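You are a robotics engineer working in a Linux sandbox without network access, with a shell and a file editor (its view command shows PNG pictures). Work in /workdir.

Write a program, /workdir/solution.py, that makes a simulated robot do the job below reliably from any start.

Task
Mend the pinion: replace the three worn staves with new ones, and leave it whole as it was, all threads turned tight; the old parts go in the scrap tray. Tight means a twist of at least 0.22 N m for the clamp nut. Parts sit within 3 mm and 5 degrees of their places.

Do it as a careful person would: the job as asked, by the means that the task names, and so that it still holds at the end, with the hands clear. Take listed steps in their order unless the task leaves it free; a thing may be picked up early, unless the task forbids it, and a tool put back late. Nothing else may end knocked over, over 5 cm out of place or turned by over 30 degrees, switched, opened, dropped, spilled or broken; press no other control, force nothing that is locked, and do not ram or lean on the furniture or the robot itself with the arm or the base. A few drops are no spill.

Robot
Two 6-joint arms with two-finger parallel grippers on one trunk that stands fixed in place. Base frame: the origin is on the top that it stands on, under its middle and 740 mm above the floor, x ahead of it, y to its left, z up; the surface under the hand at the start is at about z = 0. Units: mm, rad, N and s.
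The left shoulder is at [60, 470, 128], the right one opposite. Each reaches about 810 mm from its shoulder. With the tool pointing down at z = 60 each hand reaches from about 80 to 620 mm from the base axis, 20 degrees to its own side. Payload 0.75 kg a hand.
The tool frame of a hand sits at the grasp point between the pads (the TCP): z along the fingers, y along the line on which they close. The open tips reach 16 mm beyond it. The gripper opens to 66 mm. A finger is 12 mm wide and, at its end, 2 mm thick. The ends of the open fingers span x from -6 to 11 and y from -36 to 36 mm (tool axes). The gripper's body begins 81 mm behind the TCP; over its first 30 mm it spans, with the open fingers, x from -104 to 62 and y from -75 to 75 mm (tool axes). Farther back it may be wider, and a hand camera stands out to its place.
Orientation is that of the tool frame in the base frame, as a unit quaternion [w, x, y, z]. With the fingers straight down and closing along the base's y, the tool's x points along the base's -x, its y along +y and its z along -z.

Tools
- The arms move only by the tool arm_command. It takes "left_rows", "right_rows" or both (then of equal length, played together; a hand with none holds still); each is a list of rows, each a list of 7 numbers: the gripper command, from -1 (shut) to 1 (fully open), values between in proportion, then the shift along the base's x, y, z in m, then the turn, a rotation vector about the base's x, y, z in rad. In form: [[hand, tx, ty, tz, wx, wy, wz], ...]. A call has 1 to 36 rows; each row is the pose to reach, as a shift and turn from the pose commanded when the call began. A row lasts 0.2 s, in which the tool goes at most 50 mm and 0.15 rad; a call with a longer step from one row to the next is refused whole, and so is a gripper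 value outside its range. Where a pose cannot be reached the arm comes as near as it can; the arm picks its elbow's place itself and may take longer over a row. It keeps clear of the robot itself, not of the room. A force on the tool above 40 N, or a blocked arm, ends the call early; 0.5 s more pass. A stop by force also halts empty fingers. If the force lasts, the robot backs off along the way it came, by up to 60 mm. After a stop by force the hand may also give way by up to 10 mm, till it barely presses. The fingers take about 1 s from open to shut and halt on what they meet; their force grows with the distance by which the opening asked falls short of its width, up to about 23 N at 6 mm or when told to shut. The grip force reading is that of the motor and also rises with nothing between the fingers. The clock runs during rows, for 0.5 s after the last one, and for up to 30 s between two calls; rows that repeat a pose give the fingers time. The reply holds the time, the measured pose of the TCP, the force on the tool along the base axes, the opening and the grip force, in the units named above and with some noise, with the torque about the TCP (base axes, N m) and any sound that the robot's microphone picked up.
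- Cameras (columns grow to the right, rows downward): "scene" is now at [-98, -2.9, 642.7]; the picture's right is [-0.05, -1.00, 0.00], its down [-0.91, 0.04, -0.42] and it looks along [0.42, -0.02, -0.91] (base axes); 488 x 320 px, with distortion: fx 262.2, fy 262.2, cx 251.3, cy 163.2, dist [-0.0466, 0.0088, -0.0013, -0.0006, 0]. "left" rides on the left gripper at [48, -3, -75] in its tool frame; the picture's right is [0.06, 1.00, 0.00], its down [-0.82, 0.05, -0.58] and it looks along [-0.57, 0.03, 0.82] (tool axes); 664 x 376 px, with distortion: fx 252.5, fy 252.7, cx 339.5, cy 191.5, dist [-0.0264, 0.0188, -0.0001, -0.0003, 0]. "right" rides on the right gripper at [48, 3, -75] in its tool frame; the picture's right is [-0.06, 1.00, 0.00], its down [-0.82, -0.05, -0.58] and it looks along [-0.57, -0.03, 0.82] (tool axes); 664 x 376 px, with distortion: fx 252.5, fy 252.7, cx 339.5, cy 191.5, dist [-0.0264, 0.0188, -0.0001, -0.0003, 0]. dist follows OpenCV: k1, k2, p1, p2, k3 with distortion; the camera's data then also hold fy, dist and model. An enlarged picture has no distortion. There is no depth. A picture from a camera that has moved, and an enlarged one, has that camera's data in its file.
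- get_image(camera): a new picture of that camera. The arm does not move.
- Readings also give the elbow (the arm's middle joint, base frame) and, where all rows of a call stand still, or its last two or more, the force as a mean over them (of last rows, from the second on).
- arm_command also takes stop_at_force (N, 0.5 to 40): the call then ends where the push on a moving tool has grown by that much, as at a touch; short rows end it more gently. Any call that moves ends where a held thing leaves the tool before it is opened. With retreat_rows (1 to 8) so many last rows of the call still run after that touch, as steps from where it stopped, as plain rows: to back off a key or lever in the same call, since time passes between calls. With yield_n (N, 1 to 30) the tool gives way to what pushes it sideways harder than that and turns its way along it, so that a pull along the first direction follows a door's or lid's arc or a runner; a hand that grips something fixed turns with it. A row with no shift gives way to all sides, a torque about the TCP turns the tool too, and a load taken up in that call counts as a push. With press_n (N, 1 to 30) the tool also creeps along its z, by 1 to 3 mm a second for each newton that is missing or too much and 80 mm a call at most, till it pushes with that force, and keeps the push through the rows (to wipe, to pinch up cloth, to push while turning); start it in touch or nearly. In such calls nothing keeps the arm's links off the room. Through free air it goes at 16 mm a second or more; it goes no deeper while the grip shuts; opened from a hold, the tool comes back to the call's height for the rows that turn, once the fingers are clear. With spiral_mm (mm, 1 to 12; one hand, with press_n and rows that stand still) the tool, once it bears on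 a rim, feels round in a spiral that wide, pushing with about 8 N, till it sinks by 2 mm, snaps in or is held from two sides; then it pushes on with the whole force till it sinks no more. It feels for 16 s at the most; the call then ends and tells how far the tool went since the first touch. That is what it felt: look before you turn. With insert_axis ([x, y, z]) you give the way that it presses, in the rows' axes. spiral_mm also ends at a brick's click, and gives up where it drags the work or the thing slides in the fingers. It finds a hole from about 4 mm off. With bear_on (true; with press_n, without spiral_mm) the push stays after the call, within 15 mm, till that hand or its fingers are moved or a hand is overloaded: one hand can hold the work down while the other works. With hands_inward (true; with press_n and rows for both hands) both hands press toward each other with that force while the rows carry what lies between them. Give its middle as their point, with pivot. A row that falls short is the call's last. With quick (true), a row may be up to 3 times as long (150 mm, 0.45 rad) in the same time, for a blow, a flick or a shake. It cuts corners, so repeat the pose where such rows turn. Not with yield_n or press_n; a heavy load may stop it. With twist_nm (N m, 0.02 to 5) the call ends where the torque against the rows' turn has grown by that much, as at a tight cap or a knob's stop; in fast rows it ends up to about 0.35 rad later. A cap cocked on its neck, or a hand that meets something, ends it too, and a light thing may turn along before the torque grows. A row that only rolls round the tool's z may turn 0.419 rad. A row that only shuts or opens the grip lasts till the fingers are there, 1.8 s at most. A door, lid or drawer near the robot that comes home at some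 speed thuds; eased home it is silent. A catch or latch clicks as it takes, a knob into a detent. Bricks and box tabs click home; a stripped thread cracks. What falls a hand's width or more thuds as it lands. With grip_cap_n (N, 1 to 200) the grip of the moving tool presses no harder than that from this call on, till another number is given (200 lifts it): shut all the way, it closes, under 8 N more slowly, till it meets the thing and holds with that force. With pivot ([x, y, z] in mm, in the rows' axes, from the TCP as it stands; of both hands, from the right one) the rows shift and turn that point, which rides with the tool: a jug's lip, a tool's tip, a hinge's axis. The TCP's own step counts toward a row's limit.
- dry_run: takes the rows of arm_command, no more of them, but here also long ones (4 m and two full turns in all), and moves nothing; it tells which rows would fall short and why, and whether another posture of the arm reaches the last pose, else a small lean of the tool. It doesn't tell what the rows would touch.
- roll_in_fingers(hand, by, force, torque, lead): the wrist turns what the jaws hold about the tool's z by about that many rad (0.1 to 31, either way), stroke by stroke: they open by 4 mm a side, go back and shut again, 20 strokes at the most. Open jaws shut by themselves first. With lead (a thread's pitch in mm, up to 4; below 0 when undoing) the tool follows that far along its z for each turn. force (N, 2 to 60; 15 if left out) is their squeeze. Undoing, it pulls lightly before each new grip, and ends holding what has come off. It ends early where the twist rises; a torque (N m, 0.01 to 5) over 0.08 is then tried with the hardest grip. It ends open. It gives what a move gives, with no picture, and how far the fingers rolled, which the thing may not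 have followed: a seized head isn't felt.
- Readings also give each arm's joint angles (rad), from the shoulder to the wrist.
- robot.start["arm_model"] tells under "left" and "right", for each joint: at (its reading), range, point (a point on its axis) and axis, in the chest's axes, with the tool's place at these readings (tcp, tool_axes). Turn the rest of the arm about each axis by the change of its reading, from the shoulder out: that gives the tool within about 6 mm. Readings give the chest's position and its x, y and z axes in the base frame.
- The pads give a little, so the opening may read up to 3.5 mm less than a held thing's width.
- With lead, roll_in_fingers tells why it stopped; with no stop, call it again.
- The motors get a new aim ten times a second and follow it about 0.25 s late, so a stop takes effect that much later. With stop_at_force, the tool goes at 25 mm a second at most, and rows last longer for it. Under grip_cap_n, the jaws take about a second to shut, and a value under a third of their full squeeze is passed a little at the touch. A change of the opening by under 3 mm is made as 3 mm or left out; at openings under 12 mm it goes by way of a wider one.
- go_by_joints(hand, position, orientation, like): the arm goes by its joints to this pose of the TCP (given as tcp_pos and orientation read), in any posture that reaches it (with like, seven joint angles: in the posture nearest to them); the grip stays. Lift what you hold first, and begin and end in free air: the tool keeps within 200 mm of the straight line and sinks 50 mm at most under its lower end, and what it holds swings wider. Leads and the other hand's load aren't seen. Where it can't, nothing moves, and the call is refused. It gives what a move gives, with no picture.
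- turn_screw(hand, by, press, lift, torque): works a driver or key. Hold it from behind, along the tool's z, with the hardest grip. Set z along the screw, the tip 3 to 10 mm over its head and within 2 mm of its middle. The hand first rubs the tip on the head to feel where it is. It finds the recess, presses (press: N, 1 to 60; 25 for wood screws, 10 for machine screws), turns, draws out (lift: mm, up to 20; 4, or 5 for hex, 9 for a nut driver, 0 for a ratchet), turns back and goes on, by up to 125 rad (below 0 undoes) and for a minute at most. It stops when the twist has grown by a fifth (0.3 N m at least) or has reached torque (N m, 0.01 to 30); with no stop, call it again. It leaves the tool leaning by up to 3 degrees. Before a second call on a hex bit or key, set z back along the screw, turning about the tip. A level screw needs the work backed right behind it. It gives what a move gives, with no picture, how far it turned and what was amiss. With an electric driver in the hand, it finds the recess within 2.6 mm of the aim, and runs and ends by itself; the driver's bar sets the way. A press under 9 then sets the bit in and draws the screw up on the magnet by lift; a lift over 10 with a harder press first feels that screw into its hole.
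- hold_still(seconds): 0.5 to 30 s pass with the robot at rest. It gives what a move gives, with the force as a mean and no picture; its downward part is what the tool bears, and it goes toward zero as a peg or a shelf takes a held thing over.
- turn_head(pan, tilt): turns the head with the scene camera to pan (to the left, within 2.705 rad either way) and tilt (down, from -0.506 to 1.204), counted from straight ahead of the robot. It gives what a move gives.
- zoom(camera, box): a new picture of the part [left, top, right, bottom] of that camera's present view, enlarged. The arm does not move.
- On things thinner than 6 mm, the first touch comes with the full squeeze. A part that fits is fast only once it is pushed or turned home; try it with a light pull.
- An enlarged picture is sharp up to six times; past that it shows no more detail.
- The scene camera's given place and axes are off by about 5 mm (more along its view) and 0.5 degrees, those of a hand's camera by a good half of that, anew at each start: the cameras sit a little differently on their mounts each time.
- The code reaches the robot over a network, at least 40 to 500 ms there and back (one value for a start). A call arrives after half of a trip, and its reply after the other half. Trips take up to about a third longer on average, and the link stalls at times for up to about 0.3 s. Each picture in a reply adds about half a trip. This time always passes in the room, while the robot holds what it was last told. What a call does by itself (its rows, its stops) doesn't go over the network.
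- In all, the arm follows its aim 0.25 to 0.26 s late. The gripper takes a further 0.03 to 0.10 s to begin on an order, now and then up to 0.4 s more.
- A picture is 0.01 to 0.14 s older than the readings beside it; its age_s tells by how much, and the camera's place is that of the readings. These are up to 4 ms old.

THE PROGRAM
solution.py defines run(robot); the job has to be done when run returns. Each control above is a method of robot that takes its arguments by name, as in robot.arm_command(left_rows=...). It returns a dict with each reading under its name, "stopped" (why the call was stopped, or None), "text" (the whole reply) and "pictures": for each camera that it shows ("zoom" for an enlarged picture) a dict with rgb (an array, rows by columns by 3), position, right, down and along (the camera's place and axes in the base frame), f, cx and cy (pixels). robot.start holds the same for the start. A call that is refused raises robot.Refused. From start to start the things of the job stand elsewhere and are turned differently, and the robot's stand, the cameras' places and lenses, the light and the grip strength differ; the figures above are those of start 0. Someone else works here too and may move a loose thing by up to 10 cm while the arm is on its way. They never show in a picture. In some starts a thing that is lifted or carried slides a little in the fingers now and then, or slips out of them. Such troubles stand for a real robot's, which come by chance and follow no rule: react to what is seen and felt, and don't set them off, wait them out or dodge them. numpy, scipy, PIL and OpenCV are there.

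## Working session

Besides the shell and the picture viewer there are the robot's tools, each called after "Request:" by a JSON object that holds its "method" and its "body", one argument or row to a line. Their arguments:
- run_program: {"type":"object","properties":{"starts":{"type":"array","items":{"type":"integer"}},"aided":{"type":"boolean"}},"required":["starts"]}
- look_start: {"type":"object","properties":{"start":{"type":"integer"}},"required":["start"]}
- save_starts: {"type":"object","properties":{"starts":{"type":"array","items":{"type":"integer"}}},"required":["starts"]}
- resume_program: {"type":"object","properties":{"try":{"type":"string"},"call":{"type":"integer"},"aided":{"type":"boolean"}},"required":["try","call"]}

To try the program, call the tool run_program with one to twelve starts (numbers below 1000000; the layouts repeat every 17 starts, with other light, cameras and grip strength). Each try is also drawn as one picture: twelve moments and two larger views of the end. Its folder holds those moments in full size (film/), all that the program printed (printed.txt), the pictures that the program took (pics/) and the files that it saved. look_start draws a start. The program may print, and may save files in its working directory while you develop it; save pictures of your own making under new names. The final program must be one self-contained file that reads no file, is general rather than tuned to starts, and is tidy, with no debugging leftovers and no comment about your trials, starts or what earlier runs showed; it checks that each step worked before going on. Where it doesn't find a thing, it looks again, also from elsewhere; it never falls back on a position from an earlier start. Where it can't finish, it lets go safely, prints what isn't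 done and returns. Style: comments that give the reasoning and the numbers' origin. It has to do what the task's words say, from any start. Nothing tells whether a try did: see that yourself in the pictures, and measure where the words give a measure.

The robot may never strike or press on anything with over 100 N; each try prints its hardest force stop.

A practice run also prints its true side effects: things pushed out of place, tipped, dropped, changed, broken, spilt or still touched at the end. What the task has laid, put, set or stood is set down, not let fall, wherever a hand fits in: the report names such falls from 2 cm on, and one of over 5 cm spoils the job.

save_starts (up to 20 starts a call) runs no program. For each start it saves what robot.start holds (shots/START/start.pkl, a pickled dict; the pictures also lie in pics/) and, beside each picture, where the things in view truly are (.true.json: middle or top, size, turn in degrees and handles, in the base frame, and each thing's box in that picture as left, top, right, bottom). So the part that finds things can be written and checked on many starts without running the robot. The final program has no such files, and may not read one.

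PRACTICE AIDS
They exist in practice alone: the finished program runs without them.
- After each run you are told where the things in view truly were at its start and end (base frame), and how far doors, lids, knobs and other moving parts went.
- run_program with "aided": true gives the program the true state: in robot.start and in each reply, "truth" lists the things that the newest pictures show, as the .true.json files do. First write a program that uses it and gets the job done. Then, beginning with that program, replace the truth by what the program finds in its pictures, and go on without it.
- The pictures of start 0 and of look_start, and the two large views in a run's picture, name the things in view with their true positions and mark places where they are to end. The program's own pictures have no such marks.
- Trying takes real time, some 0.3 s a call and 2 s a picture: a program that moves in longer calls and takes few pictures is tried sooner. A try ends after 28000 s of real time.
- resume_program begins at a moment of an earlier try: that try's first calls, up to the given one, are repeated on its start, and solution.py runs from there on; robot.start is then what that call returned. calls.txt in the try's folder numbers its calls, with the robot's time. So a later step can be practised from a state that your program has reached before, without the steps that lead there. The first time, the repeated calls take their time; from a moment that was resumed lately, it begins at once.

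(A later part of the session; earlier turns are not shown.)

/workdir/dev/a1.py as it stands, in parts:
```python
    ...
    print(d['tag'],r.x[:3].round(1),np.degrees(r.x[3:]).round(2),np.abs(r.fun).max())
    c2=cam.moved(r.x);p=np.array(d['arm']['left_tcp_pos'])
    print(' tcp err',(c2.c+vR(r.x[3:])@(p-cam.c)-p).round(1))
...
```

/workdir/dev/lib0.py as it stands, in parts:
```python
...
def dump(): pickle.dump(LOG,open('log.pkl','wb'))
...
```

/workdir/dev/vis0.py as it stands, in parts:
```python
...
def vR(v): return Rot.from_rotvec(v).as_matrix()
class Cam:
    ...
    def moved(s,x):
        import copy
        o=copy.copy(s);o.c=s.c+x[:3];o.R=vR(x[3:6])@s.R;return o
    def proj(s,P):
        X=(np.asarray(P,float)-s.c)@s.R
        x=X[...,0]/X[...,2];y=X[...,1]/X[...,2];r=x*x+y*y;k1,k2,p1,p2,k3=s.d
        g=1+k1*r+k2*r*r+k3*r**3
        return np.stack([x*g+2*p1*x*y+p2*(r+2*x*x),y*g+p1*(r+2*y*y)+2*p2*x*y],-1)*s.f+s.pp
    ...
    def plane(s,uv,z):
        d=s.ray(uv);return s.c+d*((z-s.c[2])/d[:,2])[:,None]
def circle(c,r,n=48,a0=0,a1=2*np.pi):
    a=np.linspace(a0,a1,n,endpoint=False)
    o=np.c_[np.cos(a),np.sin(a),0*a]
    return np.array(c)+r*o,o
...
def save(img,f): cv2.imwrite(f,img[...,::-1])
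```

Request:
{"method": "run_program", "body": {
  "starts": [0,1,11],
  "aided": true
}}

```text
start 0: the program ran to its end; ended at 129 s after 108 calls; force stops 0; side effects: none; picture: runs/005_start0/film.png
truly, at the start (base frame, mm): pale stave middle [298.0, 333.0, 54.0], turned -94.0 degrees; pale stave middle [230.0, 75.0, 76.0], turned -90.0 degrees; pale stave middle [294.0, 273.0, 54.0], turned -94.0 degrees; pale stave middle [160.0, 75.0, 76.0], turned -90.0 degrees; pale stave middle [290.0, 213.0, 54.0], turned -94.0 degrees; pale stave middle [160.0, 5.0, 76.0], turned -90.0 degrees; top disc middle [195.0, 40.0, 133.0], turned -90.0 degrees; clamp nut middle [195.0, 40.0, 165.0], turned -90.0 degrees; worn stave middle [145.0, 40.0, 76.0], turned -90.0 degrees; scrap top [234.0, -188.0, 4.0], turned -118.0 degrees; stave rack middle [294.0, 273.0, 8.0], turned -94.0 degrees; lantern leaflet middle [459.0, -210.0, 133.0], turned -90.0 degrees; scrap tray middle [234.0, -188.0, 18.0], turned -118.0 degrees
truly, at the end (base frame, mm): pale stave middle [195.0, -10.0, 76.0], turned -90.0 degrees; pale stave middle [298.0, 333.0, 54.0], turned -94.0 degrees; pale stave middle [230.0, 75.0, 76.0], turned -90.0 degrees; pale stave middle [294.0, 273.0, 54.0], turned -94.0 degrees; pale stave middle [160.0, 75.0, 76.0], turned -90.0 degrees; pale stave middle [290.0, 213.0, 54.0], turned -94.0 degrees; pale stave middle [160.0, 5.0, 76.0], turned -90.0 degrees; top disc middle [195.0, 40.0, 133.0], turned -90.0 degrees; clamp nut middle [195.0, 40.0, 165.0], turned -90.0 degrees; worn stave middle [230.0, 5.0, 76.0], turned -90.0 degrees; worn stave middle [195.0, 90.0, 76.0], turned -90.0 degrees; worn stave middle [145.0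, 40.0, 76.0], turned -90.0 degrees; scrap top [234.0, -188.0, 4.0], turned -118.0 degrees; stave rack middle [294.0, 273.0, 8.0], turned -94.0 degrees; lantern leaflet middle [459.0, -210.0, 133.0], turned -90.0 degrees; scrap tray middle [234.0, -188.0, 18.0], turned -118.0 degrees
 0.937  0.002  1.724 -0.182] f [ 3.8 12.1  3.5] t [-0.11 -0.03  0.1 ] w 66.0 clk 92.4 
right10 cmd [166.4  30.8 215. ] p [174.9   2.6 203.3] err [  8.5 -28.2 -11.7] rerr [ -1.84  -1.25 -51.95] q [ 1.337  0.499  0.     0.937 -0.012  1.738  1.929] f [ 0.3 -0.3 -0.2] t [-0.08  0.    0.11] w 66.0 clk 97.0 
right11 cmd [171.8  59.  215. ] p [179.7  31.1 208. ] err [  7.9 -27.9  -7. ] rerr [ -2.16  -0.74 -51.79] q [ 1.339  0.677  0.     0.614 -0.005  1.888  2.929] f [ -2.  -12.5  -5.1] t [0.08 0.04 0.1 ] w 66.0 clk 100.1 
right12 cmd [192.5  69.9 215. ] p [179.6  33.7 207.7] err [-12.9 -36.2  -7.3] rerr [ -2.12   0.07 -13.34] q [ 1.339e+00  6.960e-01  0.000e+00  5.790e-01 -3.000e-03  1.902e+00
  3.058e+00] f [ -3.  -12.   -5.6] t [0.11 0.02 0.14] w 66.0 clk 102.2 
right13 cmd [166.4  30.8 215. ] p [158.2  -4.  201.2] err [ -8.2 -34.8 -13.8] rerr [ -1.89  -0.53 -14.32] q [ 1.368  0.449  0.     1.028 -0.012  1.696  1.302] f [1.7 7.4 1.6] t [ 0.04 -0.04 -0.09] w 66.0 clk 107.3 
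right14 cmd [187.3  11.  215. ] p [175.9 -23.7 202. ] err [-11.4 -34.7 -13. ] rerr [ -1.24  -0.08 -13.74] q [ 1.318  0.377  0.     1.138 -0.003  1.648  0.244] f [ 1.5 10.2  2.5] t [-0.05  0.05  0.03] w 66.0 clk 110.4 
right15 cmd [174.5 -37.3 215. ] p [162.5 -73.3 205.7] err [-12.  -36.   -9.3] rerr [  0.     3.82 -13.16] q [ 1.321 -0.012  0.     1.688 -0.005  1.185  0.248] f [0.8 6.7 1.9] t [-0.08  0.06 -0.06] w 66.0 clk 112.2 
right16 cmd [169.4 -56.7 200. ] p [158.  -93.1 192.5] err [-11.4 -36.4  -7.5] rerr [  1.2    6.36 -12.  ] q [ 1.318 -0.187  0.     1.977 -0.003  0.862  0.244] f [-0.2  5.3  2. ] t [-0.09  0.04 -0.1 ] w 66.0 clk 113.9 
right17 cmd [184.8   1.3 215. ] p [176.7 -37.6 208.5] err [ -8.1 -38.9  -6.5] rerr [ -0.34  -0.12 -13.99] q [ 1.309  0.314  0.     1.213 -0.002  1.621  0.239] f [-2.  -7.8 -4.5] t [ 0.04 -0.05  0.08] w 66.0 clk 116.1 
grip0.0 cmd [184.8   1.3 215. ] p [176.6 -37.4 208.2] err [ -8.2 -38.7  -6.8] rerr [ -0.69  -0.24 -13.99] q [ 1.311  0.318  0.     1.208 -0.007  1.627  0.243] f [-1.  -7.4 -2.7] t [0.1  0.02 0.08] w 33.0 clk 118.6 
grip-0.5 cmd [184.8   1.3 215. ] p [175.9 -36.9 208.3] err [ -8.9 -38.2  -6.7] rerr [ -0.6   -0.17 -13.99] q [ 1.311  0.318  0.     1.208 -0.003  1.627  0.243] f [-2.  -6.4 -2.2] t [-0.03 -0.06  0.05] w 17.0 clk 120.9 
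grip-1 cmd [184.8   1.3 215. ] p [176.3 -36.3 208.3] err [ -8.5 -37.6  -6.7] rerr [ -0.36  -0.28 -13.99] q [ 1.311  0.318  0.     1.206 -0.005  1.623  0.243] f [0.2 0.2 1.6] t [-0.02  0.07  0.05] w 0.0 clk 123.1

start 1: the program ran to its end; ended at 127 s after 108 calls; force stops 0; side effects: none; picture: runs/005_start1/film.png
truly, at the start (base frame, mm): pale stave middle [245.0, -60.0, 76.0], turned -90.0 degrees; pale stave middle [402.0, 280.0, 54.0], turned -108.0 degrees; pale stave middle [280.0, 25.0, 76.0], turned -90.0 degrees; pale stave middle [384.0, 223.0, 54.0], turned -108.0 degrees; pale stave middle [210.0, 25.0, 76.0], turned -90.0 degrees; pale stave middle [365.0, 166.0, 54.0], turned -108.0 degrees; pale stave middle [210.0, -45.0, 76.0], turned -90.0 degrees; top disc middle [245.0, -10.0, 133.0], turned -90.0 degrees; clamp nut middle [245.0, -10.0, 165.0], turned -90.0 degrees; worn stave middle [280.0, -45.0, 76.0], turned -90.0 degrees; worn stave middle [245.0, 40.0, 76.0], turned -90.0 degrees; worn stave middle [195.0, -10.0, 76.0], turned -90.0 degrees; scrap top [218.0, -265.0, 4.0], turned -106.0 degrees; scrap tray middle [218.0, -265.0, 18.0], turned -106.0 degrees; stave rack middle [384.0, 223.0, 8.0], turned -108.0 degrees; lantern leaflet middle [510.0, -273.0, 133.0], turned -101.0 degrees
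truly, at the end (base frame, mm): pale stave middle [245.0, -60.0, 76.0], turned -90.0 degrees; pale stave middle [402.0, 280.0, 54.0], turned -108.0 degrees; pale stave middle [295.0, -10.0, 76.0], turned -90.0 degrees; pale stave middle [280.0, 25.0, 76.0], turned -90.0 degrees; pale stave middle [384.0, 223.0, 54.0], turned -108.0 degrees; pale stave middle [210.0, 25.0, 76.0], turned -90.0 degrees; pale stave middle [365.0, 166.0, 54.0], turned -108.0 degrees; pale stave middle [210.0, -45.0, 76.0], turned -90.0 degrees; top disc middle [245.0, -10.0, 133.0], turned -90.0 degrees; clamp nut middle [245.0, -10.0, 165.0], turned -90.0 degrees; worn stave middle [280.0, -45.0, 76.0], turned -90.0 degrees; worn stave middle [245.0, 40.0, 76.0], turned -90.0 degrees; worn stave middle [195.0, -10.0, 76.0], turned -90.0 degrees; scrap top [218.0, -265.0, 4.0], turned -106.0 degrees; lantern leaflet middle [510.0, -273.0, 133.0], turned -101.0 degrees; scrap tray middle [218.0, -265.0, 18.0], turned -106.0 degrees
-34.5 215. ] p [260.7 -34.1 206.3] err [-1.7  0.4 -8.7] rerr [-2.12  2.13  0.61] q [ 1.133  0.485  0.     0.949  0.017  1.756 -1.065] f [ 5.6 12.2  2.7] t [-0.1   0.03  0.11] w 65.9 clk 91.1 
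right10 cmd [215.5 -15.6 215. ] p [216.9 -15.7 206.5] err [ 1.4 -0.1 -8.5] rerr [-0.84  0.38  0.11] q [1.237 0.457 0.    0.995 0.002 1.705 1.045] f [3.1 9.4 3. ] t [-0.07  0.04  0.07] w 65.9 clk 95.7 
right11 cmd [224.3  11.8 215. ] p [226.3   7.7 212.8] err [ 2.  -4.1 -2.2] rerr [-0.93 -0.72  0.34] q [ 1.243  0.586  0.     0.757 -0.017  1.808  2.042] f [ -3.5 -11.8  -5.1] t [ 0.11 -0.01  0.1 ] w 65.9 clk 98.7 
right12 cmd [246.2  20.  215. ] p [243.7  18.2 212.7] err [-2.5 -1.8 -2.3] rerr [-1.88 -0.53  0.47] q [ 1.218  0.73   0.     0.501 -0.021  1.937  2.813] f [ -4.4 -12.1  -4.9] t [0.04 0.04 0.14] w 65.9 clk 102.0 
right13 cmd [215.5 -15.6 215. ] p [219.2 -15.  204.6] err [  3.7   0.6 -10.4] rerr [-1.06  0.25 -0.47] q [1.234 0.466 0.    0.988 0.    1.709 1.054] f [ 4.  10.4  3.3] t [-0.09 -0.03 -0.14] w 65.9 clk 107.1 
right14 cmd [233.8 -37.8 215. ] p [232.7 -37.7 206.9] err [-1.1  0.1 -8.1] rerr [-0.9   1.33 -0.27] q [1.183 0.4   0.    1.087 0.016 1.681 0.002] f [ 4.1 10.7  2. ] t [-0.04  0.04 -0.07] w 65.9 clk 110.0 
right15 cmd [215.1 -84.2 215. ] p [214.1 -84.5 211.7] err [-1.  -0.3 -3.3] rerr [-0.78  1.38  0.24] q [ 1.182  0.005  0.     1.646  0.019  1.211 -0.012] f [1.7 6.8 2.2] t [-0.13  0.04 -0.05] w 65.9 clk 111.8 
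right16 cmd [ 207.7 -102.8  200. ] p [ 205.1 -105.9  198.2] err [-2.6 -3.1 -1.8] rerr [-0.71  1.07  0.19] q [ 1.183 -0.178  0.     1.946  0.021  0.894 -0.016] f [1.3 7.  1.8] t [-0.11  0.04 -0.03] w 65.9 clk 113.3 
right17 cmd [230.1 -47.1 215. ] p [229.  -52.7 214.5] err [-1.1 -5.6 -0.5] rerr [-0.17  1.27  0.31] q [ 1.178  0.328  0.     1.173  0.017  1.653 -0.016] f [-2.9 -8.4 -2.9] t [0.11 0.01 0.06] w 65.9 clk 115.5 
grip0.0 cmd [230.1 -47.1 215. ] p [229.  -52.6 215.2] err [-1.1 -5.5  0.2] rerr [-0.17  1.27  0.05] q [ 1.178  0.33   0.     1.166  0.019  1.658 -0.012] f [-3.  -6.3 -2.1] t [-0.09  0.02 -0.03] w 32.9 clk 117.8 
grip-0.5 cmd [230.1 -47.1 215. ] p [229.8 -51.6 215.2] err [-0.3 -4.5  0.2] rerr [-0.04  1.08  0.15] q [ 1.178  0.33   0.     1.166  0.017  1.653 -0.012] f [-0.8 -0.3  0.4] t [-0.05  0.06 -0.02] w 17.0 clk 119.9 
grip-1 cmd [230.1 -47.1 215. ] p [229.2 -52.2 215.2] err [-0.9 -5.1  0.2] rerr [-0.17  1.27  0.15] q [ 1.178  0.33   0.     1.166  0.019  1.658 -0.012] f [-2.8 -6.6 -3. ] t [ 0.02 -0.07 -0.04] w 0.0 clk 122.0

start 11: the program ran to its end; ended at 160 s after 108 calls; force stops 0; side effects: none; picture: runs/005_start11/film.png
truly, at the start (base frame, mm): pale stave middle [245.0, -60.0, 76.0], turned -90.0 degrees; pale stave middle [276.0, 354.0, 54.0], turned -103.0 degrees; pale stave middle [280.0, 25.0, 76.0], turned -90.0 degrees; pale stave middle [263.0, 296.0, 54.0], turned -103.0 degrees; pale stave middle [210.0, 25.0, 76.0], turned -90.0 degrees; pale stave middle [249.0, 238.0, 54.0], turned -103.0 degrees; pale stave middle [210.0, -45.0, 76.0], turned -90.0 degrees; top disc middle [245.0, -10.0, 133.0], turned -90.0 degrees; clamp nut middle [245.0, -10.0, 165.0], turned -90.0 degrees; worn stave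 middle [280.0, -45.0, 76.0], turned -90.0 degrees; worn stave middle [245.0, 40.0, 76.0], turned -90.0 degrees; worn stave middle [195.0, -10.0, 76.0], turned -90.0 degrees; scrap top [294.0, -250.0, 4.0], turned -86.0 degrees; scrap tray middle [294.0, -250.0, 18.0], turned -86.0 degrees; stave rack middle [263.0, 296.0, 8.0], turned -103.0 degrees; lantern leaflet middle [493.0, -291.0, 133.0], turned -90.0 degrees
truly, at the end (base frame, mm): pale stave middle [245.0, -60.0, 76.0], turned -90.0 degrees; pale stave middle [276.0, 354.0, 54.0], turned -103.0 degrees; pale stave middle [295.0, -10.0, 76.0], turned -90.0 degrees; pale stave middle [280.0, 25.0, 76.0], turned -90.0 degrees; pale stave middle [263.0, 296.0, 54.0], turned -103.0 degrees; pale stave middle [210.0, 25.0, 76.0], turned -90.0 degrees; pale stave middle [249.0, 238.0, 54.0], turned -103.0 degrees; pale stave middle [210.0, -45.0, 76.0], turned -90.0 degrees; top disc middle [245.0, -10.0, 133.0], turned -90.0 degrees; clamp nut middle [245.0, -10.0, 165.0], turned -90.0 degrees; worn stave middle [280.0, -45.0, 76.0], turned -90.0 degrees; worn stave middle [245.0, 40.0, 76.0], turned -90.0 degrees; worn stave middle [195.0, -10.0, 76.0], turned -90.0 degrees; scrap top [294.0, -250.0, 4.0], turned -86.0 degrees; lantern leaflet middle [493.0, -291.0, 133.0], turned -90.0 degrees; stave rack middle [263.0, 296.0, 8.0], turned -103.0 degrees
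.4 -34.5 215. ] p [259.5 -34.4 206.6] err [-2.9  0.1 -8.4] rerr [-2.02  2.33  0.46] q [ 1.133  0.482  0.     0.958  0.019  1.752 -1.061] f [4.4 9.6 2.3] t [-0.03  0.    0.07] w 66.1 clk 114.2 
right10 cmd [215.5 -15.6 215. ] p [216.  -17.9 207.8] err [ 0.5 -2.3 -7.2] rerr [-0.61  0.4  -0.01] q [1.237 0.445 0.    1.012 0.003 1.698 1.047] f [ 2.3  2.9 -0.4] t [-0.04  0.09  0.07] w 66.1 clk 119.3 
right11 cmd [224.3  11.8 215. ] p [224.5   9.2 213.6] err [ 0.2 -2.6 -1.4] rerr [-0.62 -0.86 -0.06] q [ 1.246  0.588  0.     0.75  -0.019  1.808  2.054] f [-0.4 -0.6  0.4] t [-0.02 -0.03  0.1 ] w 66.1 clk 122.9 
right12 cmd [246.2  20.  215. ] p [243.1  17.5 213.5] err [-3.1 -2.5 -1.5] rerr [-1.8  -0.77  0.72] q [ 1.22   0.721  0.     0.515 -0.024  1.932  2.81 ] f [ -4.3 -12.5  -4.7] t [ 0.05 -0.09  0.07] w 66.1 clk 127.1 
right13 cmd [215.5 -15.6 215. ] p [217.  -16.7 207.9] err [ 1.5 -1.1 -7.1] rerr [-0.71  0.16 -0.58] q [1.237 0.45  0.    1.002 0.    1.702 1.059] f [2.2 7.  1.8] t [ 0.07  0.04 -0.09] w 66.1 clk 132.9 
right14 cmd [233.8 -37.8 215. ] p [229.6 -38.6 208.4] err [-4.2 -0.8 -6.6] rerr [-0.77  1.55 -0.36] q [1.189 0.391 0.    1.094 0.019 1.679 0.005] f [ 4.  10.2  2.7] t [-0.06  0.08 -0.09] w 66.1 clk 136.5 
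right15 cmd [215.1 -84.2 215. ] p [213.2 -86.5 212. ] err [-1.9 -2.3 -3. ] rerr [-0.5   1.57  0.28] q [ 1.178 -0.002  0.     1.655  0.026  1.211 -0.017] f [1.8 6.5 2.1] t [-0.07 -0.02 -0.08] w 66.1 clk 138.9 
right16 cmd [ 207.7 -102.8  200. ] p [ 206.3 -106.4  199.4] err [-1.4 -3.6 -0.6] rerr [-0.62  1.13  0.22] q [ 1.178 -0.18   0.     1.943  0.024  0.897 -0.023] f [2.6 5.  1.6] t [-0.09  0.07  0.04] w 66.1 clk 141.2 
right17 cmd [230.1 -47.1 215. ] p [227.3 -52.6 215.6] err [-2.8 -5.5  0.6] rerr [0.02 1.4  0.15] q [ 1.18   0.326  0.     1.171  0.023  1.655 -0.012] f [-2.5 -7.9 -2.7] t [ 0.05 -0.06  0.07] w 66.1 clk 143.9 
grip0.0 cmd [230.1 -47.1 215. ] p [227.4 -52.4 215.6] err [-2.7 -5.3  0.6] rerr [-0.14  1.43 -0.01] q [ 1.18   0.328  0.     1.168  0.023  1.658 -0.009] f [-3.2 -6.5 -2.1] t [ 0.07 -0.03  0.05] w 32.9 clk 147.2 
grip-0.5 cmd [230.1 -47.1 215. ] p [227.5 -52.3 215.6] err [-2.6 -5.2  0.6] rerr [-0.14  1.43 -0.01] q [ 1.18   0.332  0.     1.164  0.023  1.662 -0.009] f [-3.3 -8.2 -3.4] t [ 0.06 -0.02 -0.02] w 16.9 clk 150.3 
grip-1 cmd [230.1 -47.1 215. ] p [227.5 -52.1 215.5] err [-2.6 -5.   0.5] rerr [-0.36  1.56  0.05] q [ 1.18   0.333  0.     1.161  0.023  1.663 -0.009] f [-3.6 -7.3 -3.1] t [ 0.07 -0.04 -0.01] w 0.0 clk 153.3
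```

```bash
cd /workdir; ls runs; cut -c1-200 runs/*start11/printed.txt | sed 's/ f \[.*w/ w/' 
```

```text
002_start1
003_start0
004_start0
005_start0
005_start1
005_start11
left0 cmd [230.6  27.3 240. ] p [230.3  32.5 238. ] err [-0.3  5.2 -2. ] rerr [0.05 1.08 0.53] q [1.192 0.422 0.    0.944 0.017 1.784 0.   ] w 66.1 clk 10.8 
left1 cmd [237.8   8.7 215. ] p [238.3  13.4 214.5] err [ 0.5  4.7 -0.5] rerr [0.21 1.11 0.53] q [1.192 0.504 0.    0.892 0.017 1.758 0.   ] w 66.1 clk 12.9 
left2 cmd [223.4  46.  215. ] p [224.   48.3 207.4] err [ 0.6  2.3 -7.6] rerr [0.65 1.36 0.11] q [ 1.192  0.344  0.     1.171  0.017  1.648 -0.009] w 66.1 clk 
left3 cmd [257.5  27.  215. ] p [256.8  31.1 211.5] err [-0.7  4.1 -3.5] rerr [0.21 1.11 0.11] q [ 1.141  0.457  0.     0.979  0.017  1.717 -0.056] w 66.1 clk 
left4 cmd [210.9   9.  215. ] p [210.5  11.7 213. ] err [-0.4  2.7 -2. ] rerr [ 0.14  1.02 -0.3 ] q [1.246 0.463 0.    0.965 0.017 1.723 0.04 ] w 66.1 clk 19.4
left5 cmd [234.2  18.  215. ] p [233.6  19.9 211.2] err [-0.6  1.9 -3.8] rerr [0.11 1.17 0.27] q [ 1.196  0.463  0.     0.972  0.017  1.717 -0.002] w 66.1 clk 21.
left6 cmd [215.6  -4.  215. ] p [215.4  -2.5 212.7] err [-0.2  1.5 -2.3] rerr [ 0.01  0.11 -0.19] q [1.253 0.529 0.    0.857 0.002 1.758 1.047] w 66.1 clk 25.0
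left7 cmd [224.  -31.5 215. ] p [224.8 -27.7 213.5] err [ 0.8  3.8 -1.5] rerr [ 0.82 -0.77 -0.13] q [ 1.257  0.723  0.     0.51  -0.017  1.918  2.044] w 66.1 c
left8 cmd [245.8 -40.  215. ] p [229.5 -33.7 212.5] err [-16.3   6.3  -2.5] rerr [  1.4   -0.39 -26.67] q [ 1.253  0.862  0.     0.246 -0.021  2.051  2.374] w 
left9 cmd [215.6  -4.  215. ] p [203.5   2.8 204.4] err [-12.1   6.8 -10.6] rerr [  0.55   0.87 -25.46] q [1.271 0.494 0.    0.942 0.009 1.723 0.623] w 66.1
left10 cmd [262.7  14.2 215. ] p [245.2  22.8 213.5] err [-17.5   8.6  -1.5] rerr [  1.59   1.97 -26.23] q [ 1.173  0.504  0.     0.894  0.012  1.785 -1.485] w 66
left11 cmd [274.9 -11.8 215. ] p [260.6  -2.6 212. ] err [-14.3   9.2  -3. ] rerr [  2.11   0.98 -25.7 ] q [ 1.173  0.677  0.     0.6   -0.01   1.904 -2.484] w
left12 cmd [264.5 -32.8 215. ] p [253.6 -18.7 210.9] err [-10.9  14.1  -4.1] rerr [  2.31   0.08 -13.89] q [ 1.201  0.787  0.     0.396 -0.019  1.991 -3.053] w
left13 cmd [262.7  14.2 215. ] p [248.8  25.  204.5] err [-13.9  10.8 -10.5] rerr [  2.41   2.12 -15.2 ] q [ 1.166  0.506  0.     0.923  0.01   1.768 -1.302] f [  4.8 -11.1   3.4] t [ 0.12  0.03 -0.09
left14 cmd [234.2  18.  215. ] p [224.1  29.6 205.7] err [-10.1  11.6  -9.3] rerr [  0.79   1.97 -14.59] q [ 1.204  0.421  0.     1.058  0.024  1.693 -0.251] w
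left15 cmd [216.2  64.6 215. ] p [205.5  77.2 210.5] err [-10.7  12.6  -4.5] rerr [  2.41  -2.2  -13.87] q [ 1.208  0.021  0.     1.628  0.017  1.22  -0.25 ] w 66
left16 cmd [209.   83.3 200. ] p [197.2  96.1 196.7] err [-11.8  12.8  -3.3] rerr [  3.19  -4.94 -13.48] q [ 1.21  -0.154  0.     1.923  0.024  0.897 -0.265] w
left17 cmd [230.6  27.3 215. ] p [217.5  42.9 212.9] err [-13.1  15.6  -2.1] rerr [  0.37   1.56 -14.59] q [ 1.208  0.354  0.     1.138  0.021  1.669 -0.246] w
grip0.0 cmd [230.6  27.3 215. ] p [216.7  42.3 213.4] err [-13.9  15.   -1.6] rerr [  0.53   1.59 -14.59] q [ 1.211  0.358  0.     1.131  0.019  1.676 -0.244] f [-2.2  8.3 -2.7] t [-0.04  0.07 -0.08] 
grip-0.5 cmd [230.6  27.3 215. ] p [217.   40.8 213.4] err [-13.6  13.5  -1.6] rerr [  0.15   1.43 -14.59] q [ 1.211  0.358  0.     1.129  0.019  1.669 -0.244] f [ 0.3 -1.1  2.2] t [ 0.05  0.13 -0.05]
grip-1 cmd [230.6  27.3 215. ] p [216.3  41.1 213.1] err [-14.3  13.8  -1.9] rerr [  0.28   1.62 -14.59] q [ 1.211  0.358  0.     1.129  0.021  1.672 -0.244] w
right0 cmd [230.1 -47.1 240. ] p [228.5 -49.9 237.6] err [-1.6 -2.8 -2.4] rerr [-0.39  1.4  -0.52] q [1.18  0.354 0.    1.054 0.023 1.751 0.003] w 66.1 clk 86.
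right1 cmd [237.5 -28.6 215. ] p [234.9 -33.1 214.5] err [-2.6 -4.5 -0.5] rerr [-0.61  1.52 -0.52] q [1.18  0.421 0.    1.028 0.023 1.714 0.003] w 66.1 clk 88.
right2 cmd [222.6 -65.7 215. ] p [221.3 -66.7 209.4] err [-1.3 -1.  -5.6] rerr [-0.74  1.71 -0.27] q [ 1.18   0.278  0.     1.264  0.023  1.627 -0.002] w 66.1 clk
right3 cmd [210.6 -28.5 215. ] p [210.8 -32.8 213.7] err [ 0.2 -4.3 -1.3] rerr [-0.39  1.4   0.15] q [1.229 0.382 0.    1.091 0.023 1.684 0.04 ] w 66.1 clk 92.8 
right4 cmd [257.  -47.2 215. ] p [255.1 -49.8 215.2] err [-1.9 -2.6  0.2] rerr [-0.36  1.55 -0.27] q [ 1.127  0.387  0.     1.079  0.021  1.695 -0.056] w 66.1 
right5 cmd [233.8 -37.8 215. ] p [234.7 -40.4 213.2] err [ 0.9 -2.6 -1.8] rerr [-0.36  1.55  0.15] q [ 1.175  0.387  0.     1.086  0.023  1.686 -0.016] w 66.1 clk
right6 cmd [262.4 -34.5 215. ] p [259.9 -36.7 214.6] err [-2.5 -2.2 -0.4] rerr [-1.1   1.86 -0.31] q [ 1.131  0.463  0.     0.962  0.021  1.751 -1.051] w 66.1 
right7 cmd [275.   -8.6 215. ] p [275.2 -13.  213.7] err [ 0.2 -4.4 -1.3] rerr [-2.43  1.2  -0.73] q [ 1.131  0.63   0.     0.679  0.     1.88  -2.046] w 66
right8 cmd [264.9  12.5 215. ] p [265.3   8.7 215.1] err [ 0.4 -3.8  0.1] rerr [-2.56  0.1  -0.83] q [ 1.171  0.764  0.     0.426 -0.016  1.993 -2.81 ] w 66.1 
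right9 cmd [262.4 -34.5 215. ] p [259.5 -34.4 206.6] err [-2.9  0.1 -8.4] rerr [-2.02  2.33  0.46] q [ 1.133  0.482  0.     0.958  0.019  1.752 -1.061] w 66.1 clk
right10 cmd [215.5 -15.6 215. ] p [216.  -17.9 207.8] err [ 0.5 -2.3 -7.2] rerr [-0.61  0.4  -0.01] q [1.237 0.445 0.    1.012 0.003 1.698 1.047] w 66.1 clk 11
right11 cmd [224.3  11.8 215. ] p [224.5   9.2 213.6] err [ 0.2 -2.6 -1.4] rerr [-0.62 -0.86 -0.06] q [ 1.246  0.588  0.     0.75  -0.019  1.808  2.054] w 66.1
right12 cmd [246.2  20.  215. ] p [243.1  17.5 213.5] err [-3.1 -2.5 -1.5] rerr [-1.8  -0.77  0.72] q [ 1.22   0.721  0.     0.515 -0.024  1.932  2.81 ] w 6
right13 cmd [215.5 -15.6 215. ] p [217.  -16.7 207.9] err [ 1.5 -1.1 -7.1] rerr [-0.71  0.16 -0.58] q [1.237 0.45  0.    1.002 0.    1.702 1.059] w 66.1 clk 132.9
right14 cmd [233.8 -37.8 215. ] p [229.6 -38.6 208.4] err [-4.2 -0.8 -6.6] rerr [-0.77  1.55 -0.36] q [1.189 0.391 0.    1.094 0.019 1.679 0.005] w 66.1 clk 13
right15 cmd [215.1 -84.2 215. ] p [213.2 -86.5 212. ] err [-1.9 -2.3 -3. ] rerr [-0.5   1.57  0.28] q [ 1.178 -0.002  0.     1.655  0.026  1.211 -0.017] w 66.1 cl
right16 cmd [ 207.7 -102.8  200. ] p [ 206.3 -106.4  199.4] err [-1.4 -3.6 -0.6] rerr [-0.62  1.13  0.22] q [ 1.178 -0.18   0.     1.943  0.024  0.897 -0.023] w 6
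right17 cmd [230.1 -47.1 215. ] p [227.3 -52.6 215.6] err [-2.8 -5.5  0.6] rerr [0.02 1.4  0.15] q [ 1.18   0.326  0.     1.171  0.023  1.655 -0.012] w 66.1 cl
grip0.0 cmd [230.1 -47.1 215. ] p [227.4 -52.4 215.6] err [-2.7 -5.3  0.6] rerr [-0.14  1.43 -0.01] q [ 1.18   0.328  0.     1.168  0.023  1.658 -0.009] w 32.9
grip-0.5 cmd [230.1 -47.1 215. ] p [227.5 -52.3 215.6] err [-2.6 -5.2  0.6] rerr [-0.14  1.43 -0.01] q [ 1.18   0.332  0.     1.164  0.023  1.662 -0.009] w 16.
grip-1 cmd [230.1 -47.1 215. ] p [227.5 -52.1 215.5] err [-2.6 -5.   0.5] rerr [-0.36  1.56  0.05] q [ 1.18   0.333  0.     1.161  0.023  1.663 -0.009] w 0.0 c
```

```bash
cd /workdir; cat > dev/a2.py <<'EOF'
import sys; sys.path.insert(0,'dev')
from vis0 import *
def pic(d): return list(d['pictures'].values())[0]
log={d['tag']:d for d in pickle.load(open('runs/005_start1/log.pkl','rb'))}
ims=[pic(log[t])['rgb'][:376,:664] for t in ('left17','leftz','leftg0.0','leftgz0.0','leftg-0.5','leftgz-0.5','leftg-1','leftgz-1')]
ims=[cv2.resize(i,(664,376)) for i in ims]
ims=[(255*(i/255.)**.7).astype(np.uint8) for i in ims]
save(np.vstack([np.hstack(ims[i:i+2]) for i in range(0,8,2)]),'pics/m.png')
EOF
python3 dev/a2.py
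```

```text
(no output)
```

View /workdir/pics/m.png

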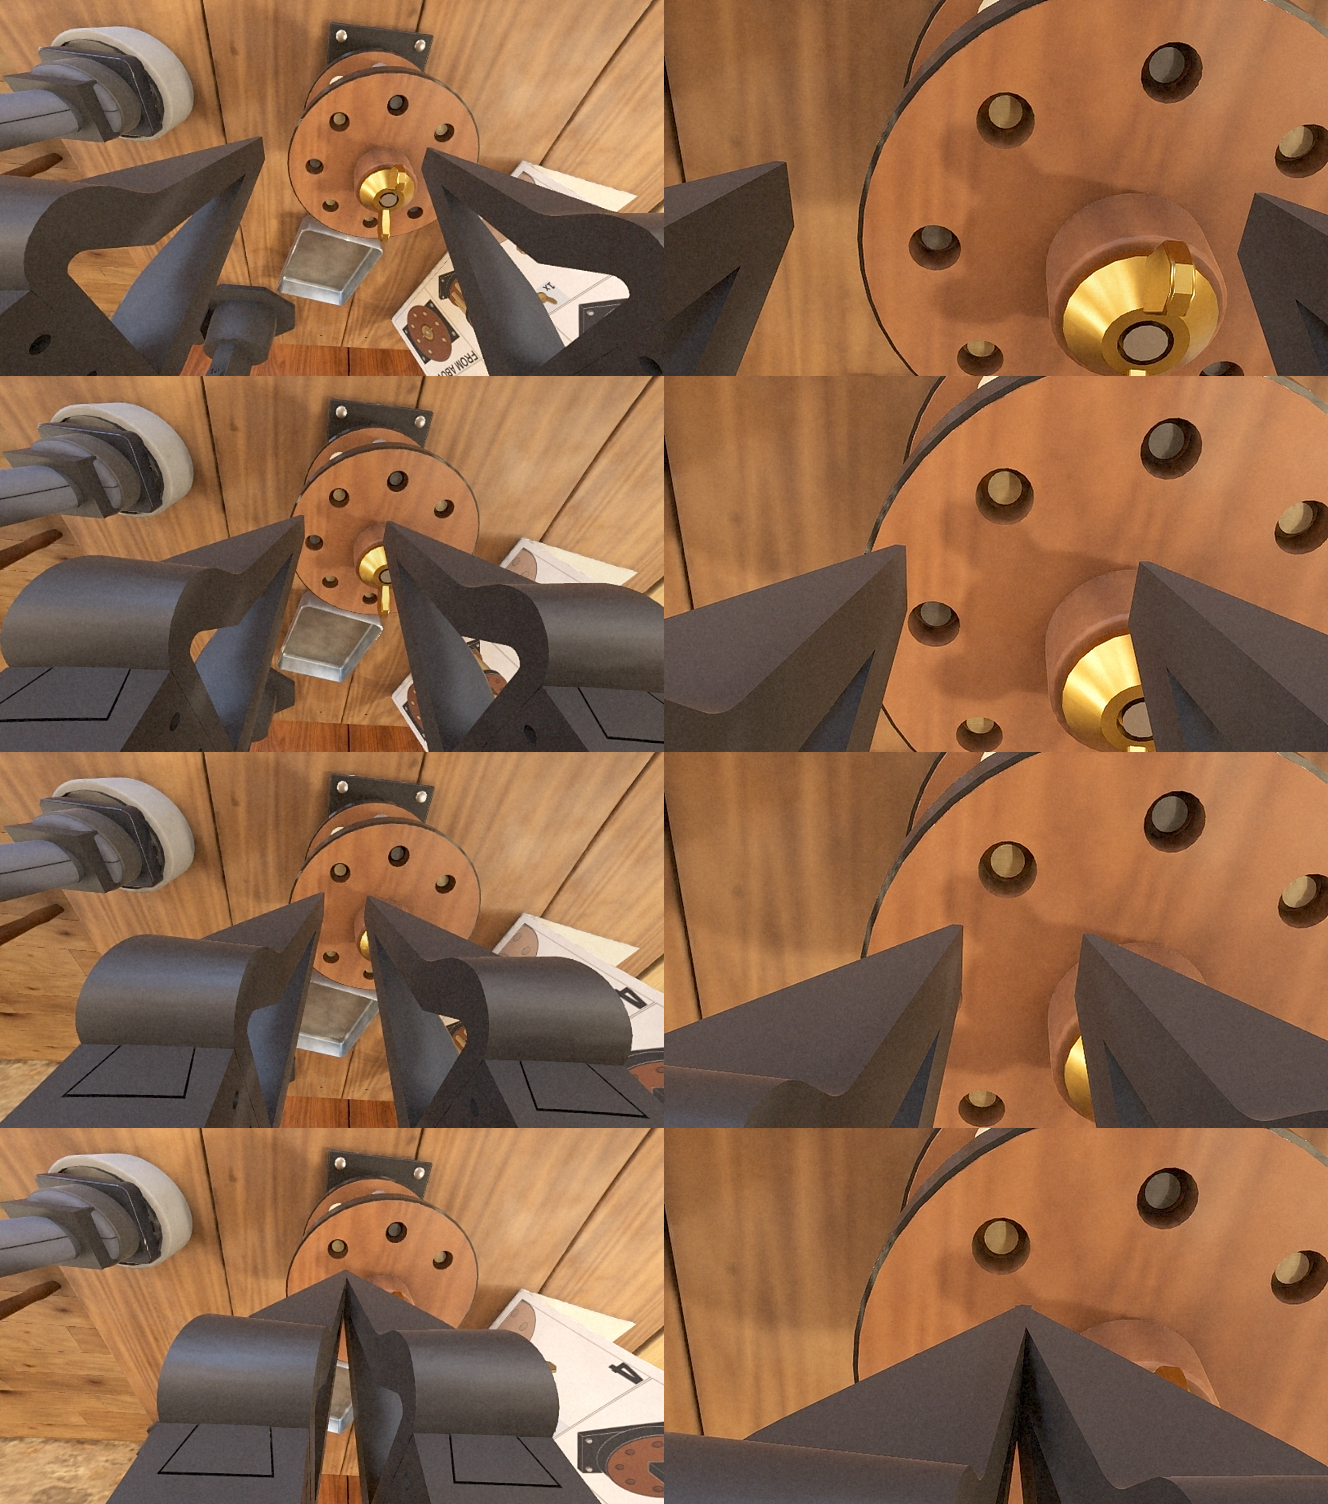

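```bash
cd /workdir; cat >> dev/vis0.py <<'EOF'
def pic(d): return list(d['pictures'].values())[0]
def loadlog(f): return {d['tag']:d for d in pickle.load(open(f+'/log.pkl','rb'))}
def samp(F,uv): return map_coordinates(F,[uv[...,1],uv[...,0]],order=1,mode='nearest')
def normals(cam,P,N,T):
    uv=cam.proj(P);t=cam.proj(P+.1*T)-uv;n=np.c_[t[:,1],-t[:,0]];n/=np.linalg.norm(n,axis=1)[:,None]+1e-12
    n*=np.sign(((cam.proj(P+.1*N)-uv)*n).sum(1))[:,None]
    return uv,n
def edges(F,uv,n,reach):
    t=np.arange(-reach-1,reach+1.01,.5)
    pr=samp(F,uv[:,None]+t[None,:,None]*n[:,None])
    g=(pr[:,:-2]-pr[:,2:]);t=t[1:-1]
    k=np.argmax((g*np.exp(-.5*(t/reach)**2))[:,1:-1],1)+1;i=np.arange(len(k))
    a,b,c=g[i,k-1],g[i,k],g[i,k+1]
    off=t[k]+.5*np.clip(.5*(a-c)/np.minimum(a-2*b+c,-1e-9),-1,1)
    return off,b
def fit(F,model,x0,sig,reaches=(6,4,2,2),thr=.03,ok=None):
    x=np.array(x0,float);sig=np.array(sig,float)
    for reach in reaches:
        cam,P,N,T=model(x);uv,n=normals(cam,P,N,T)
        off,st=edges(F,uv,n,reach)
        vis=(uv[:,0]>2)&(uv[:,1]>2)&(uv[:,0]<F.shape[1]-3)&(uv[:,1]<F.shape[0]-3)
        if ok is not None: vis&=samp(ok,uv)>.5
        good=vis&(st>thr)
        J=[]
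        for j in range(len(x)):
            d=np.zeros(len(x));d[j]=sig[j]*1e-4;c2,P2,_,_=model(x+d);J.append(((c2.proj(P2)-uv)*n).sum(1)/1e-4)
        J=np.array(J).T;y=np.zeros(len(x));z=(x-x0)/sig
        for sc in (reach/2,reach/4,reach/6,reach/8):
            r=off-J@y;w=good/(1+(r/sc)**2)**2/.5**2
            H=(J.T*w)@J+np.eye(len(x));y=np.linalg.solve(H,(J.T*w)@off-z)
        x=x+y*sig;r=off-J@y
    return x,dict(inl=(good&(np.abs(r)<.7)).sum(),vis=vis.sum(),rms=np.sqrt((w*r*r).sum()/w.sum()),sd=np.sqrt(np.diag(np.linalg.inv(H)))*sig,r=r,good=good)
def shift_search(F,uv,n,rng,d=1.5,ok=None,cap=.4):
    s=np.arange(-rng,rng+1);S=np.stack(np.meshgrid(s,s),-1).reshape(-1,2)
    def at(F,u):
        u=np.round(u).astype(int)[None]+S[:,None]
        return F[np.clip(u[...,1],0,F.shape[0]-1),np.clip(u[...,0],0,F.shape[1]-1)]
    g=np.clip(at(F,uv-d*n)-at(F,uv+d*n),-cap,cap)
    if ok is not None: g=g*at(ok,uv)
    sc=g.mean(1);k=sc.argmax();return S[k],sc[k]
EOF
cat > dev/a3.py <<'EOF'
import sys; sys.path.insert(0,'dev')
from vis0 import *
Z=np.array([0,0,1.])
def disc(C,z,rh,rw):
    Ps=[];Ns=[]
    for k in range(1,8):
        a=np.radians(45*k);P,o=circle(C+[50*np.cos(a),50*np.sin(a),z],rh,20);Ps.append(P);Ns.append(-o)
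    P,o=circle(C+[0,0,z],rw,120);Ps.append(P);Ns.append(o)
    P=np.vstack(Ps);N=np.vstack(Ns);return P,N,np.cross(Z,N)
def fmask(shape):
    m=np.ones(shape,np.float32)
    cv2.fillPoly(m,[np.array([(0,175),(268,120),(272,165),(190,376),(0,376)]),np.array([(664,200),(418,130),(412,165),(490,376),(664,376)])],0);return m
out=[]
for run,C in (('005_start0',(195,40,0)),('005_start1',(245,-10,0)),('005_start11',(245,-10,0))):
    log=loadlog('runs/'+run);C=np.array(C,float)
    for t,d in log.items():
        if 'arm' not in d or 'g' in t.replace('right',''): continue
        cam=Cam(pic(d));F=gaussian_filter(np.log(cam.rgb[...,0]+10.),.7)
        ok=fmask(F.shape) if 'z' not in t else None
        P,N,T=disc(C,129,6.9,68);uv,n=normals(cam,P,N,T)
        if 'z' in t: x0=x.copy()
        else:
            sh,sc=shift_search(gaussian_filter(F,1),uv,n,40,2,ok)
            c0=cam.proj(C+[0,0,129]);dd=cam.plane(c0+sh,129)[0]-(C+[0,0,129]);x0=np.r_[-dd,0,0,0,6.9,68]
        x,i=fit(F,lambda x:(cam.moved(x),*disc(C,129,x[6],x[7])),x0,[10,10,10,.1,.1,.1,1,1],(6,4,3,2,2),ok=ok)
        side='left' if 'left' in t else 'right';p=np.array(d['arm'][side+'_tcp_pos'])
        te=cam.c+x[:3]+vR(x[3:6])@(p-cam.c)-p
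        out.append(dict(run=run,tag=t,side=side,x=x,cam=(cam.c,cam.R),arm=d['arm'],cp=d['cp'],cR=d['cR'],info=i,model=log['start']['arm_model'][side]))
        if run=='005_start1' or 'z' in t:print(run[4:],t,te.round(1),np.degrees(x[3:6]).round(2),x[6:].round(2),i['inl'],i['vis'],round(i['rms'],2),np.degrees(i['sd'][3:6]).round(2))
pickle.dump(out,open('dev/poses.pkl','wb'))
EOF
python3 dev/a3.py
```

```text
start0 leftz [3.4 4.7 0.6] [ 0.93  1.16 -1.51] [ 6.56 68.62] 135 167 0.14 [0.11 0.09 0.04]
start0 rightz [  3.  -13.6  -6.1] [-2.09  3.95 -0.44] [ 6.6  68.58] 82 96 0.1 [0.21 0.37 0.16]
start1 left0 [-6.5 -7.1  0.2] [-1.66 -1.51 -3.91] [ 6.49 68.48] 231 236 0.12 [0.18 0.19 0.08]
start1 left1 [-6.6 -6.8  0. ] [-1.82 -1.57 -3.91] [ 6.51 68.5 ] 230 237 0.12 [0.15 0.17 0.06]
start1 left2 [-6.1 -6.8 -0.4] [-1.87 -1.33 -4.09] [ 6.53 68.51] 205 213 0.13 [0.17 0.13 0.08]
start1 left3 [-6.2 -6.5  0.3] [-1.69 -1.64 -3.98] [ 6.52 68.52] 195 206 0.12 [0.15 0.17 0.08]
start1 left4 [-6.4 -7.   0.1] [-1.89 -1.25 -4.  ] [ 6.5  68.47] 240 241 0.13 [0.14 0.17 0.07]
start1 left5 [-6.2 -6.8  0.4] [-1.81 -1.4  -3.98] [ 6.51 68.52] 230 234 0.12 [0.15 0.16 0.07]
start1 left6 [-6.8 -9.8  0.4] [-1.77 -1.2  -3.98] [ 6.5  68.58] 187 220 0.12 [0.2  0.19 0.09]
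start1 left7 [ -4.6 -12.1   0.1] [-1.8  -1.39 -3.93] [ 6.49 68.5 ] 190 213 0.13 [0.19 0.23 0.09]
start1 left8 [ -3.2 -12.4   0.5] [-1.73 -1.23 -3.79] [ 6.47 68.43] 209 221 0.12 [0.17 0.19 0.08]
start1 left9 [-6.9 -8.7  0.4] [-2.01 -0.87 -4.03] [ 6.54 68.57] 199 216 0.13 [0.18 0.15 0.09]
start1 left10 [-2.1 -5.  -0.6] [-2.03 -1.16 -3.92] [ 6.5  68.38] 214 215 0.12 [0.18 0.14 0.07]
start1 left11 [-0.7 -8.  -0.2] [-1.55 -1.36 -3.87] [ 6.51 68.42] 214 216 0.12 [0.21 0.15 0.07]
start1 left12 [ -1.5 -10.8  -0.6] [-1.33 -1.36 -3.94] [ 6.47 68.36] 205 218 0.13 [0.15 0.18 0.07]
start1 left13 [-2.6 -5.3 -0.4] [-1.87 -1.25 -3.98] [ 6.52 68.43] 217 217 0.13 [0.17 0.14 0.07]
start1 left14 [-5.7 -6.5 -0. ] [-1.8  -1.35 -4.05] [ 6.5  68.49] 235 242 0.14 [0.13 0.16 0.08]
start1 left15 [-6.2 -5.6  1.9] [-1.11 -2.33 -4.05] [ 6.41 68.72] 206 225 0.14 [0.14 0.13 0.12]
start1 left16 [-6.3 -5.   3.3] [-0.69 -2.64 -3.9 ] [ 6.41 68.86] 166 224 0.17 [0.15 0.18 0.17]
start1 left17 [-5.7 -6.3  0.2] [-1.7  -1.23 -4.09] [ 6.46 68.44] 227 232 0.13 [0.14 0.16 0.08]
start1 leftz [-6.1 -6.3 -0.2] [-1.61 -1.3  -4.04] [ 6.7  68.53] 134 140 0.11 [0.09 0.07 0.03]
start1 right0 [ 6.3 -7.1 -2.6] [-2.88 -0.85 -2.25] [ 6.43 68.34] 213 226 0.12 [0.18 0.22 0.09]
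start1 right1 [ 6.2 -7.8 -2.9] [-2.58 -0.9  -2.17] [ 6.46 68.43] 201 212 0.13 [0.17 0.2  0.08]
start1 right2 [ 6.5 -6.9 -3. ] [-2.91 -0.97 -2.08] [ 6.42 68.37] 204 217 0.14 [0.16 0.18 0.1 ]
start1 right3 [ 7.3 -7.7 -2.9] [-2.61 -0.55 -2.05] [ 6.47 68.47] 199 209 0.12 [0.2  0.2  0.08]
start1 right4 [ 5.8 -7.1 -2.7] [-2.85 -0.87 -2.15] [ 6.46 68.41] 204 217 0.12 [0.16 0.18 0.08]
start1 right5 [ 5.9 -7.6 -2.7] [-2.68 -0.98 -2.17] [ 6.44 68.4 ] 197 210 0.13 [0.17 0.19 0.08]
start1 right6 [ 8.  -6.2 -3. ] [-2.67 -0.52 -2.22] [ 6.45 68.4 ] 204 220 0.13 [0.18 0.19 0.08]
start1 right7 [ 7.  -3.3 -2.7] [-3.06 -0.7  -2.21] [ 6.51 68.48] 179 204 0.15 [0.25 0.19 0.1 ]
start1 right8 [ 5.3 -3.  -3.3] [-2.85 -0.67 -2.62] [ 6.47 68.56] 194 213 0.12 [0.18 0.17 0.08]
start1 right9 [ 7.6 -6.7 -3.3] [-2.51 -0.55 -2.17] [ 6.42 68.43] 201 214 0.14 [0.18 0.17 0.08]
start1 right10 [ 4.3 -7.3 -2.6] [-2.29 -1.12 -2.13] [ 6.51 68.57] 186 213 0.13 [0.17 0.16 0.07]
start1 right11 [ 4.  -4.3 -2.6] [-2.7  -0.76 -2.4 ] [ 6.51 68.55] 215 220 0.11 [0.14 0.14 0.06]
start1 right12 [ 4.2 -3.2 -3. ] [-2.7  -0.79 -2.55] [ 6.53 68.55] 208 221 0.13 [0.14 0.19 0.07]
start1 right13 [ 4.5 -7.2 -2.8] [-2.4  -1.04 -2.15] [ 6.52 68.53] 185 215 0.14 [0.18 0.17 0.07]
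start1 right14 [ 6.4 -7.5 -3. ] [-2.61 -0.77 -2.06] [ 6.45 68.42] 193 203 0.13 [0.16 0.2  0.08]
start1 right15 [ 6.6 -6.3 -4.9] [-2.69 -0.22 -1.84] [ 6.35 68.48] 174 219 0.14 [0.14 0.17 0.13]
start1 right16 [ 6.1 -5.6 -6.8] [-2.43  0.24 -1.54] [ 6.27 68.41] 146 223 0.13 [0.14 0.14 0.16]
start1 right17 [ 6.5 -7.2 -3.1] [-2.68 -0.68 -2.1 ] [ 6.46 68.32] 191 203 0.14 [0.16 0.21 0.09]
start1 rightz [ 6.5 -7.2 -3. ] [-2.96 -0.71 -2.09] [ 6.7  68.47] 142 163 0.11 [0.1  0.09 0.03]
start11 leftz [2.7 2.2 3.3] [ 1.53 -0.49  1.38] [ 6.66 68.62] 120 157 0.13 [0.16 0.16 0.05]
start11 rightz [ 0.1  2.5 -1.9] [ 0.16 -0.34  0.2 ] [ 6.61 68.52] 144 170 0.12 [0.08 0.08 0.03]
```

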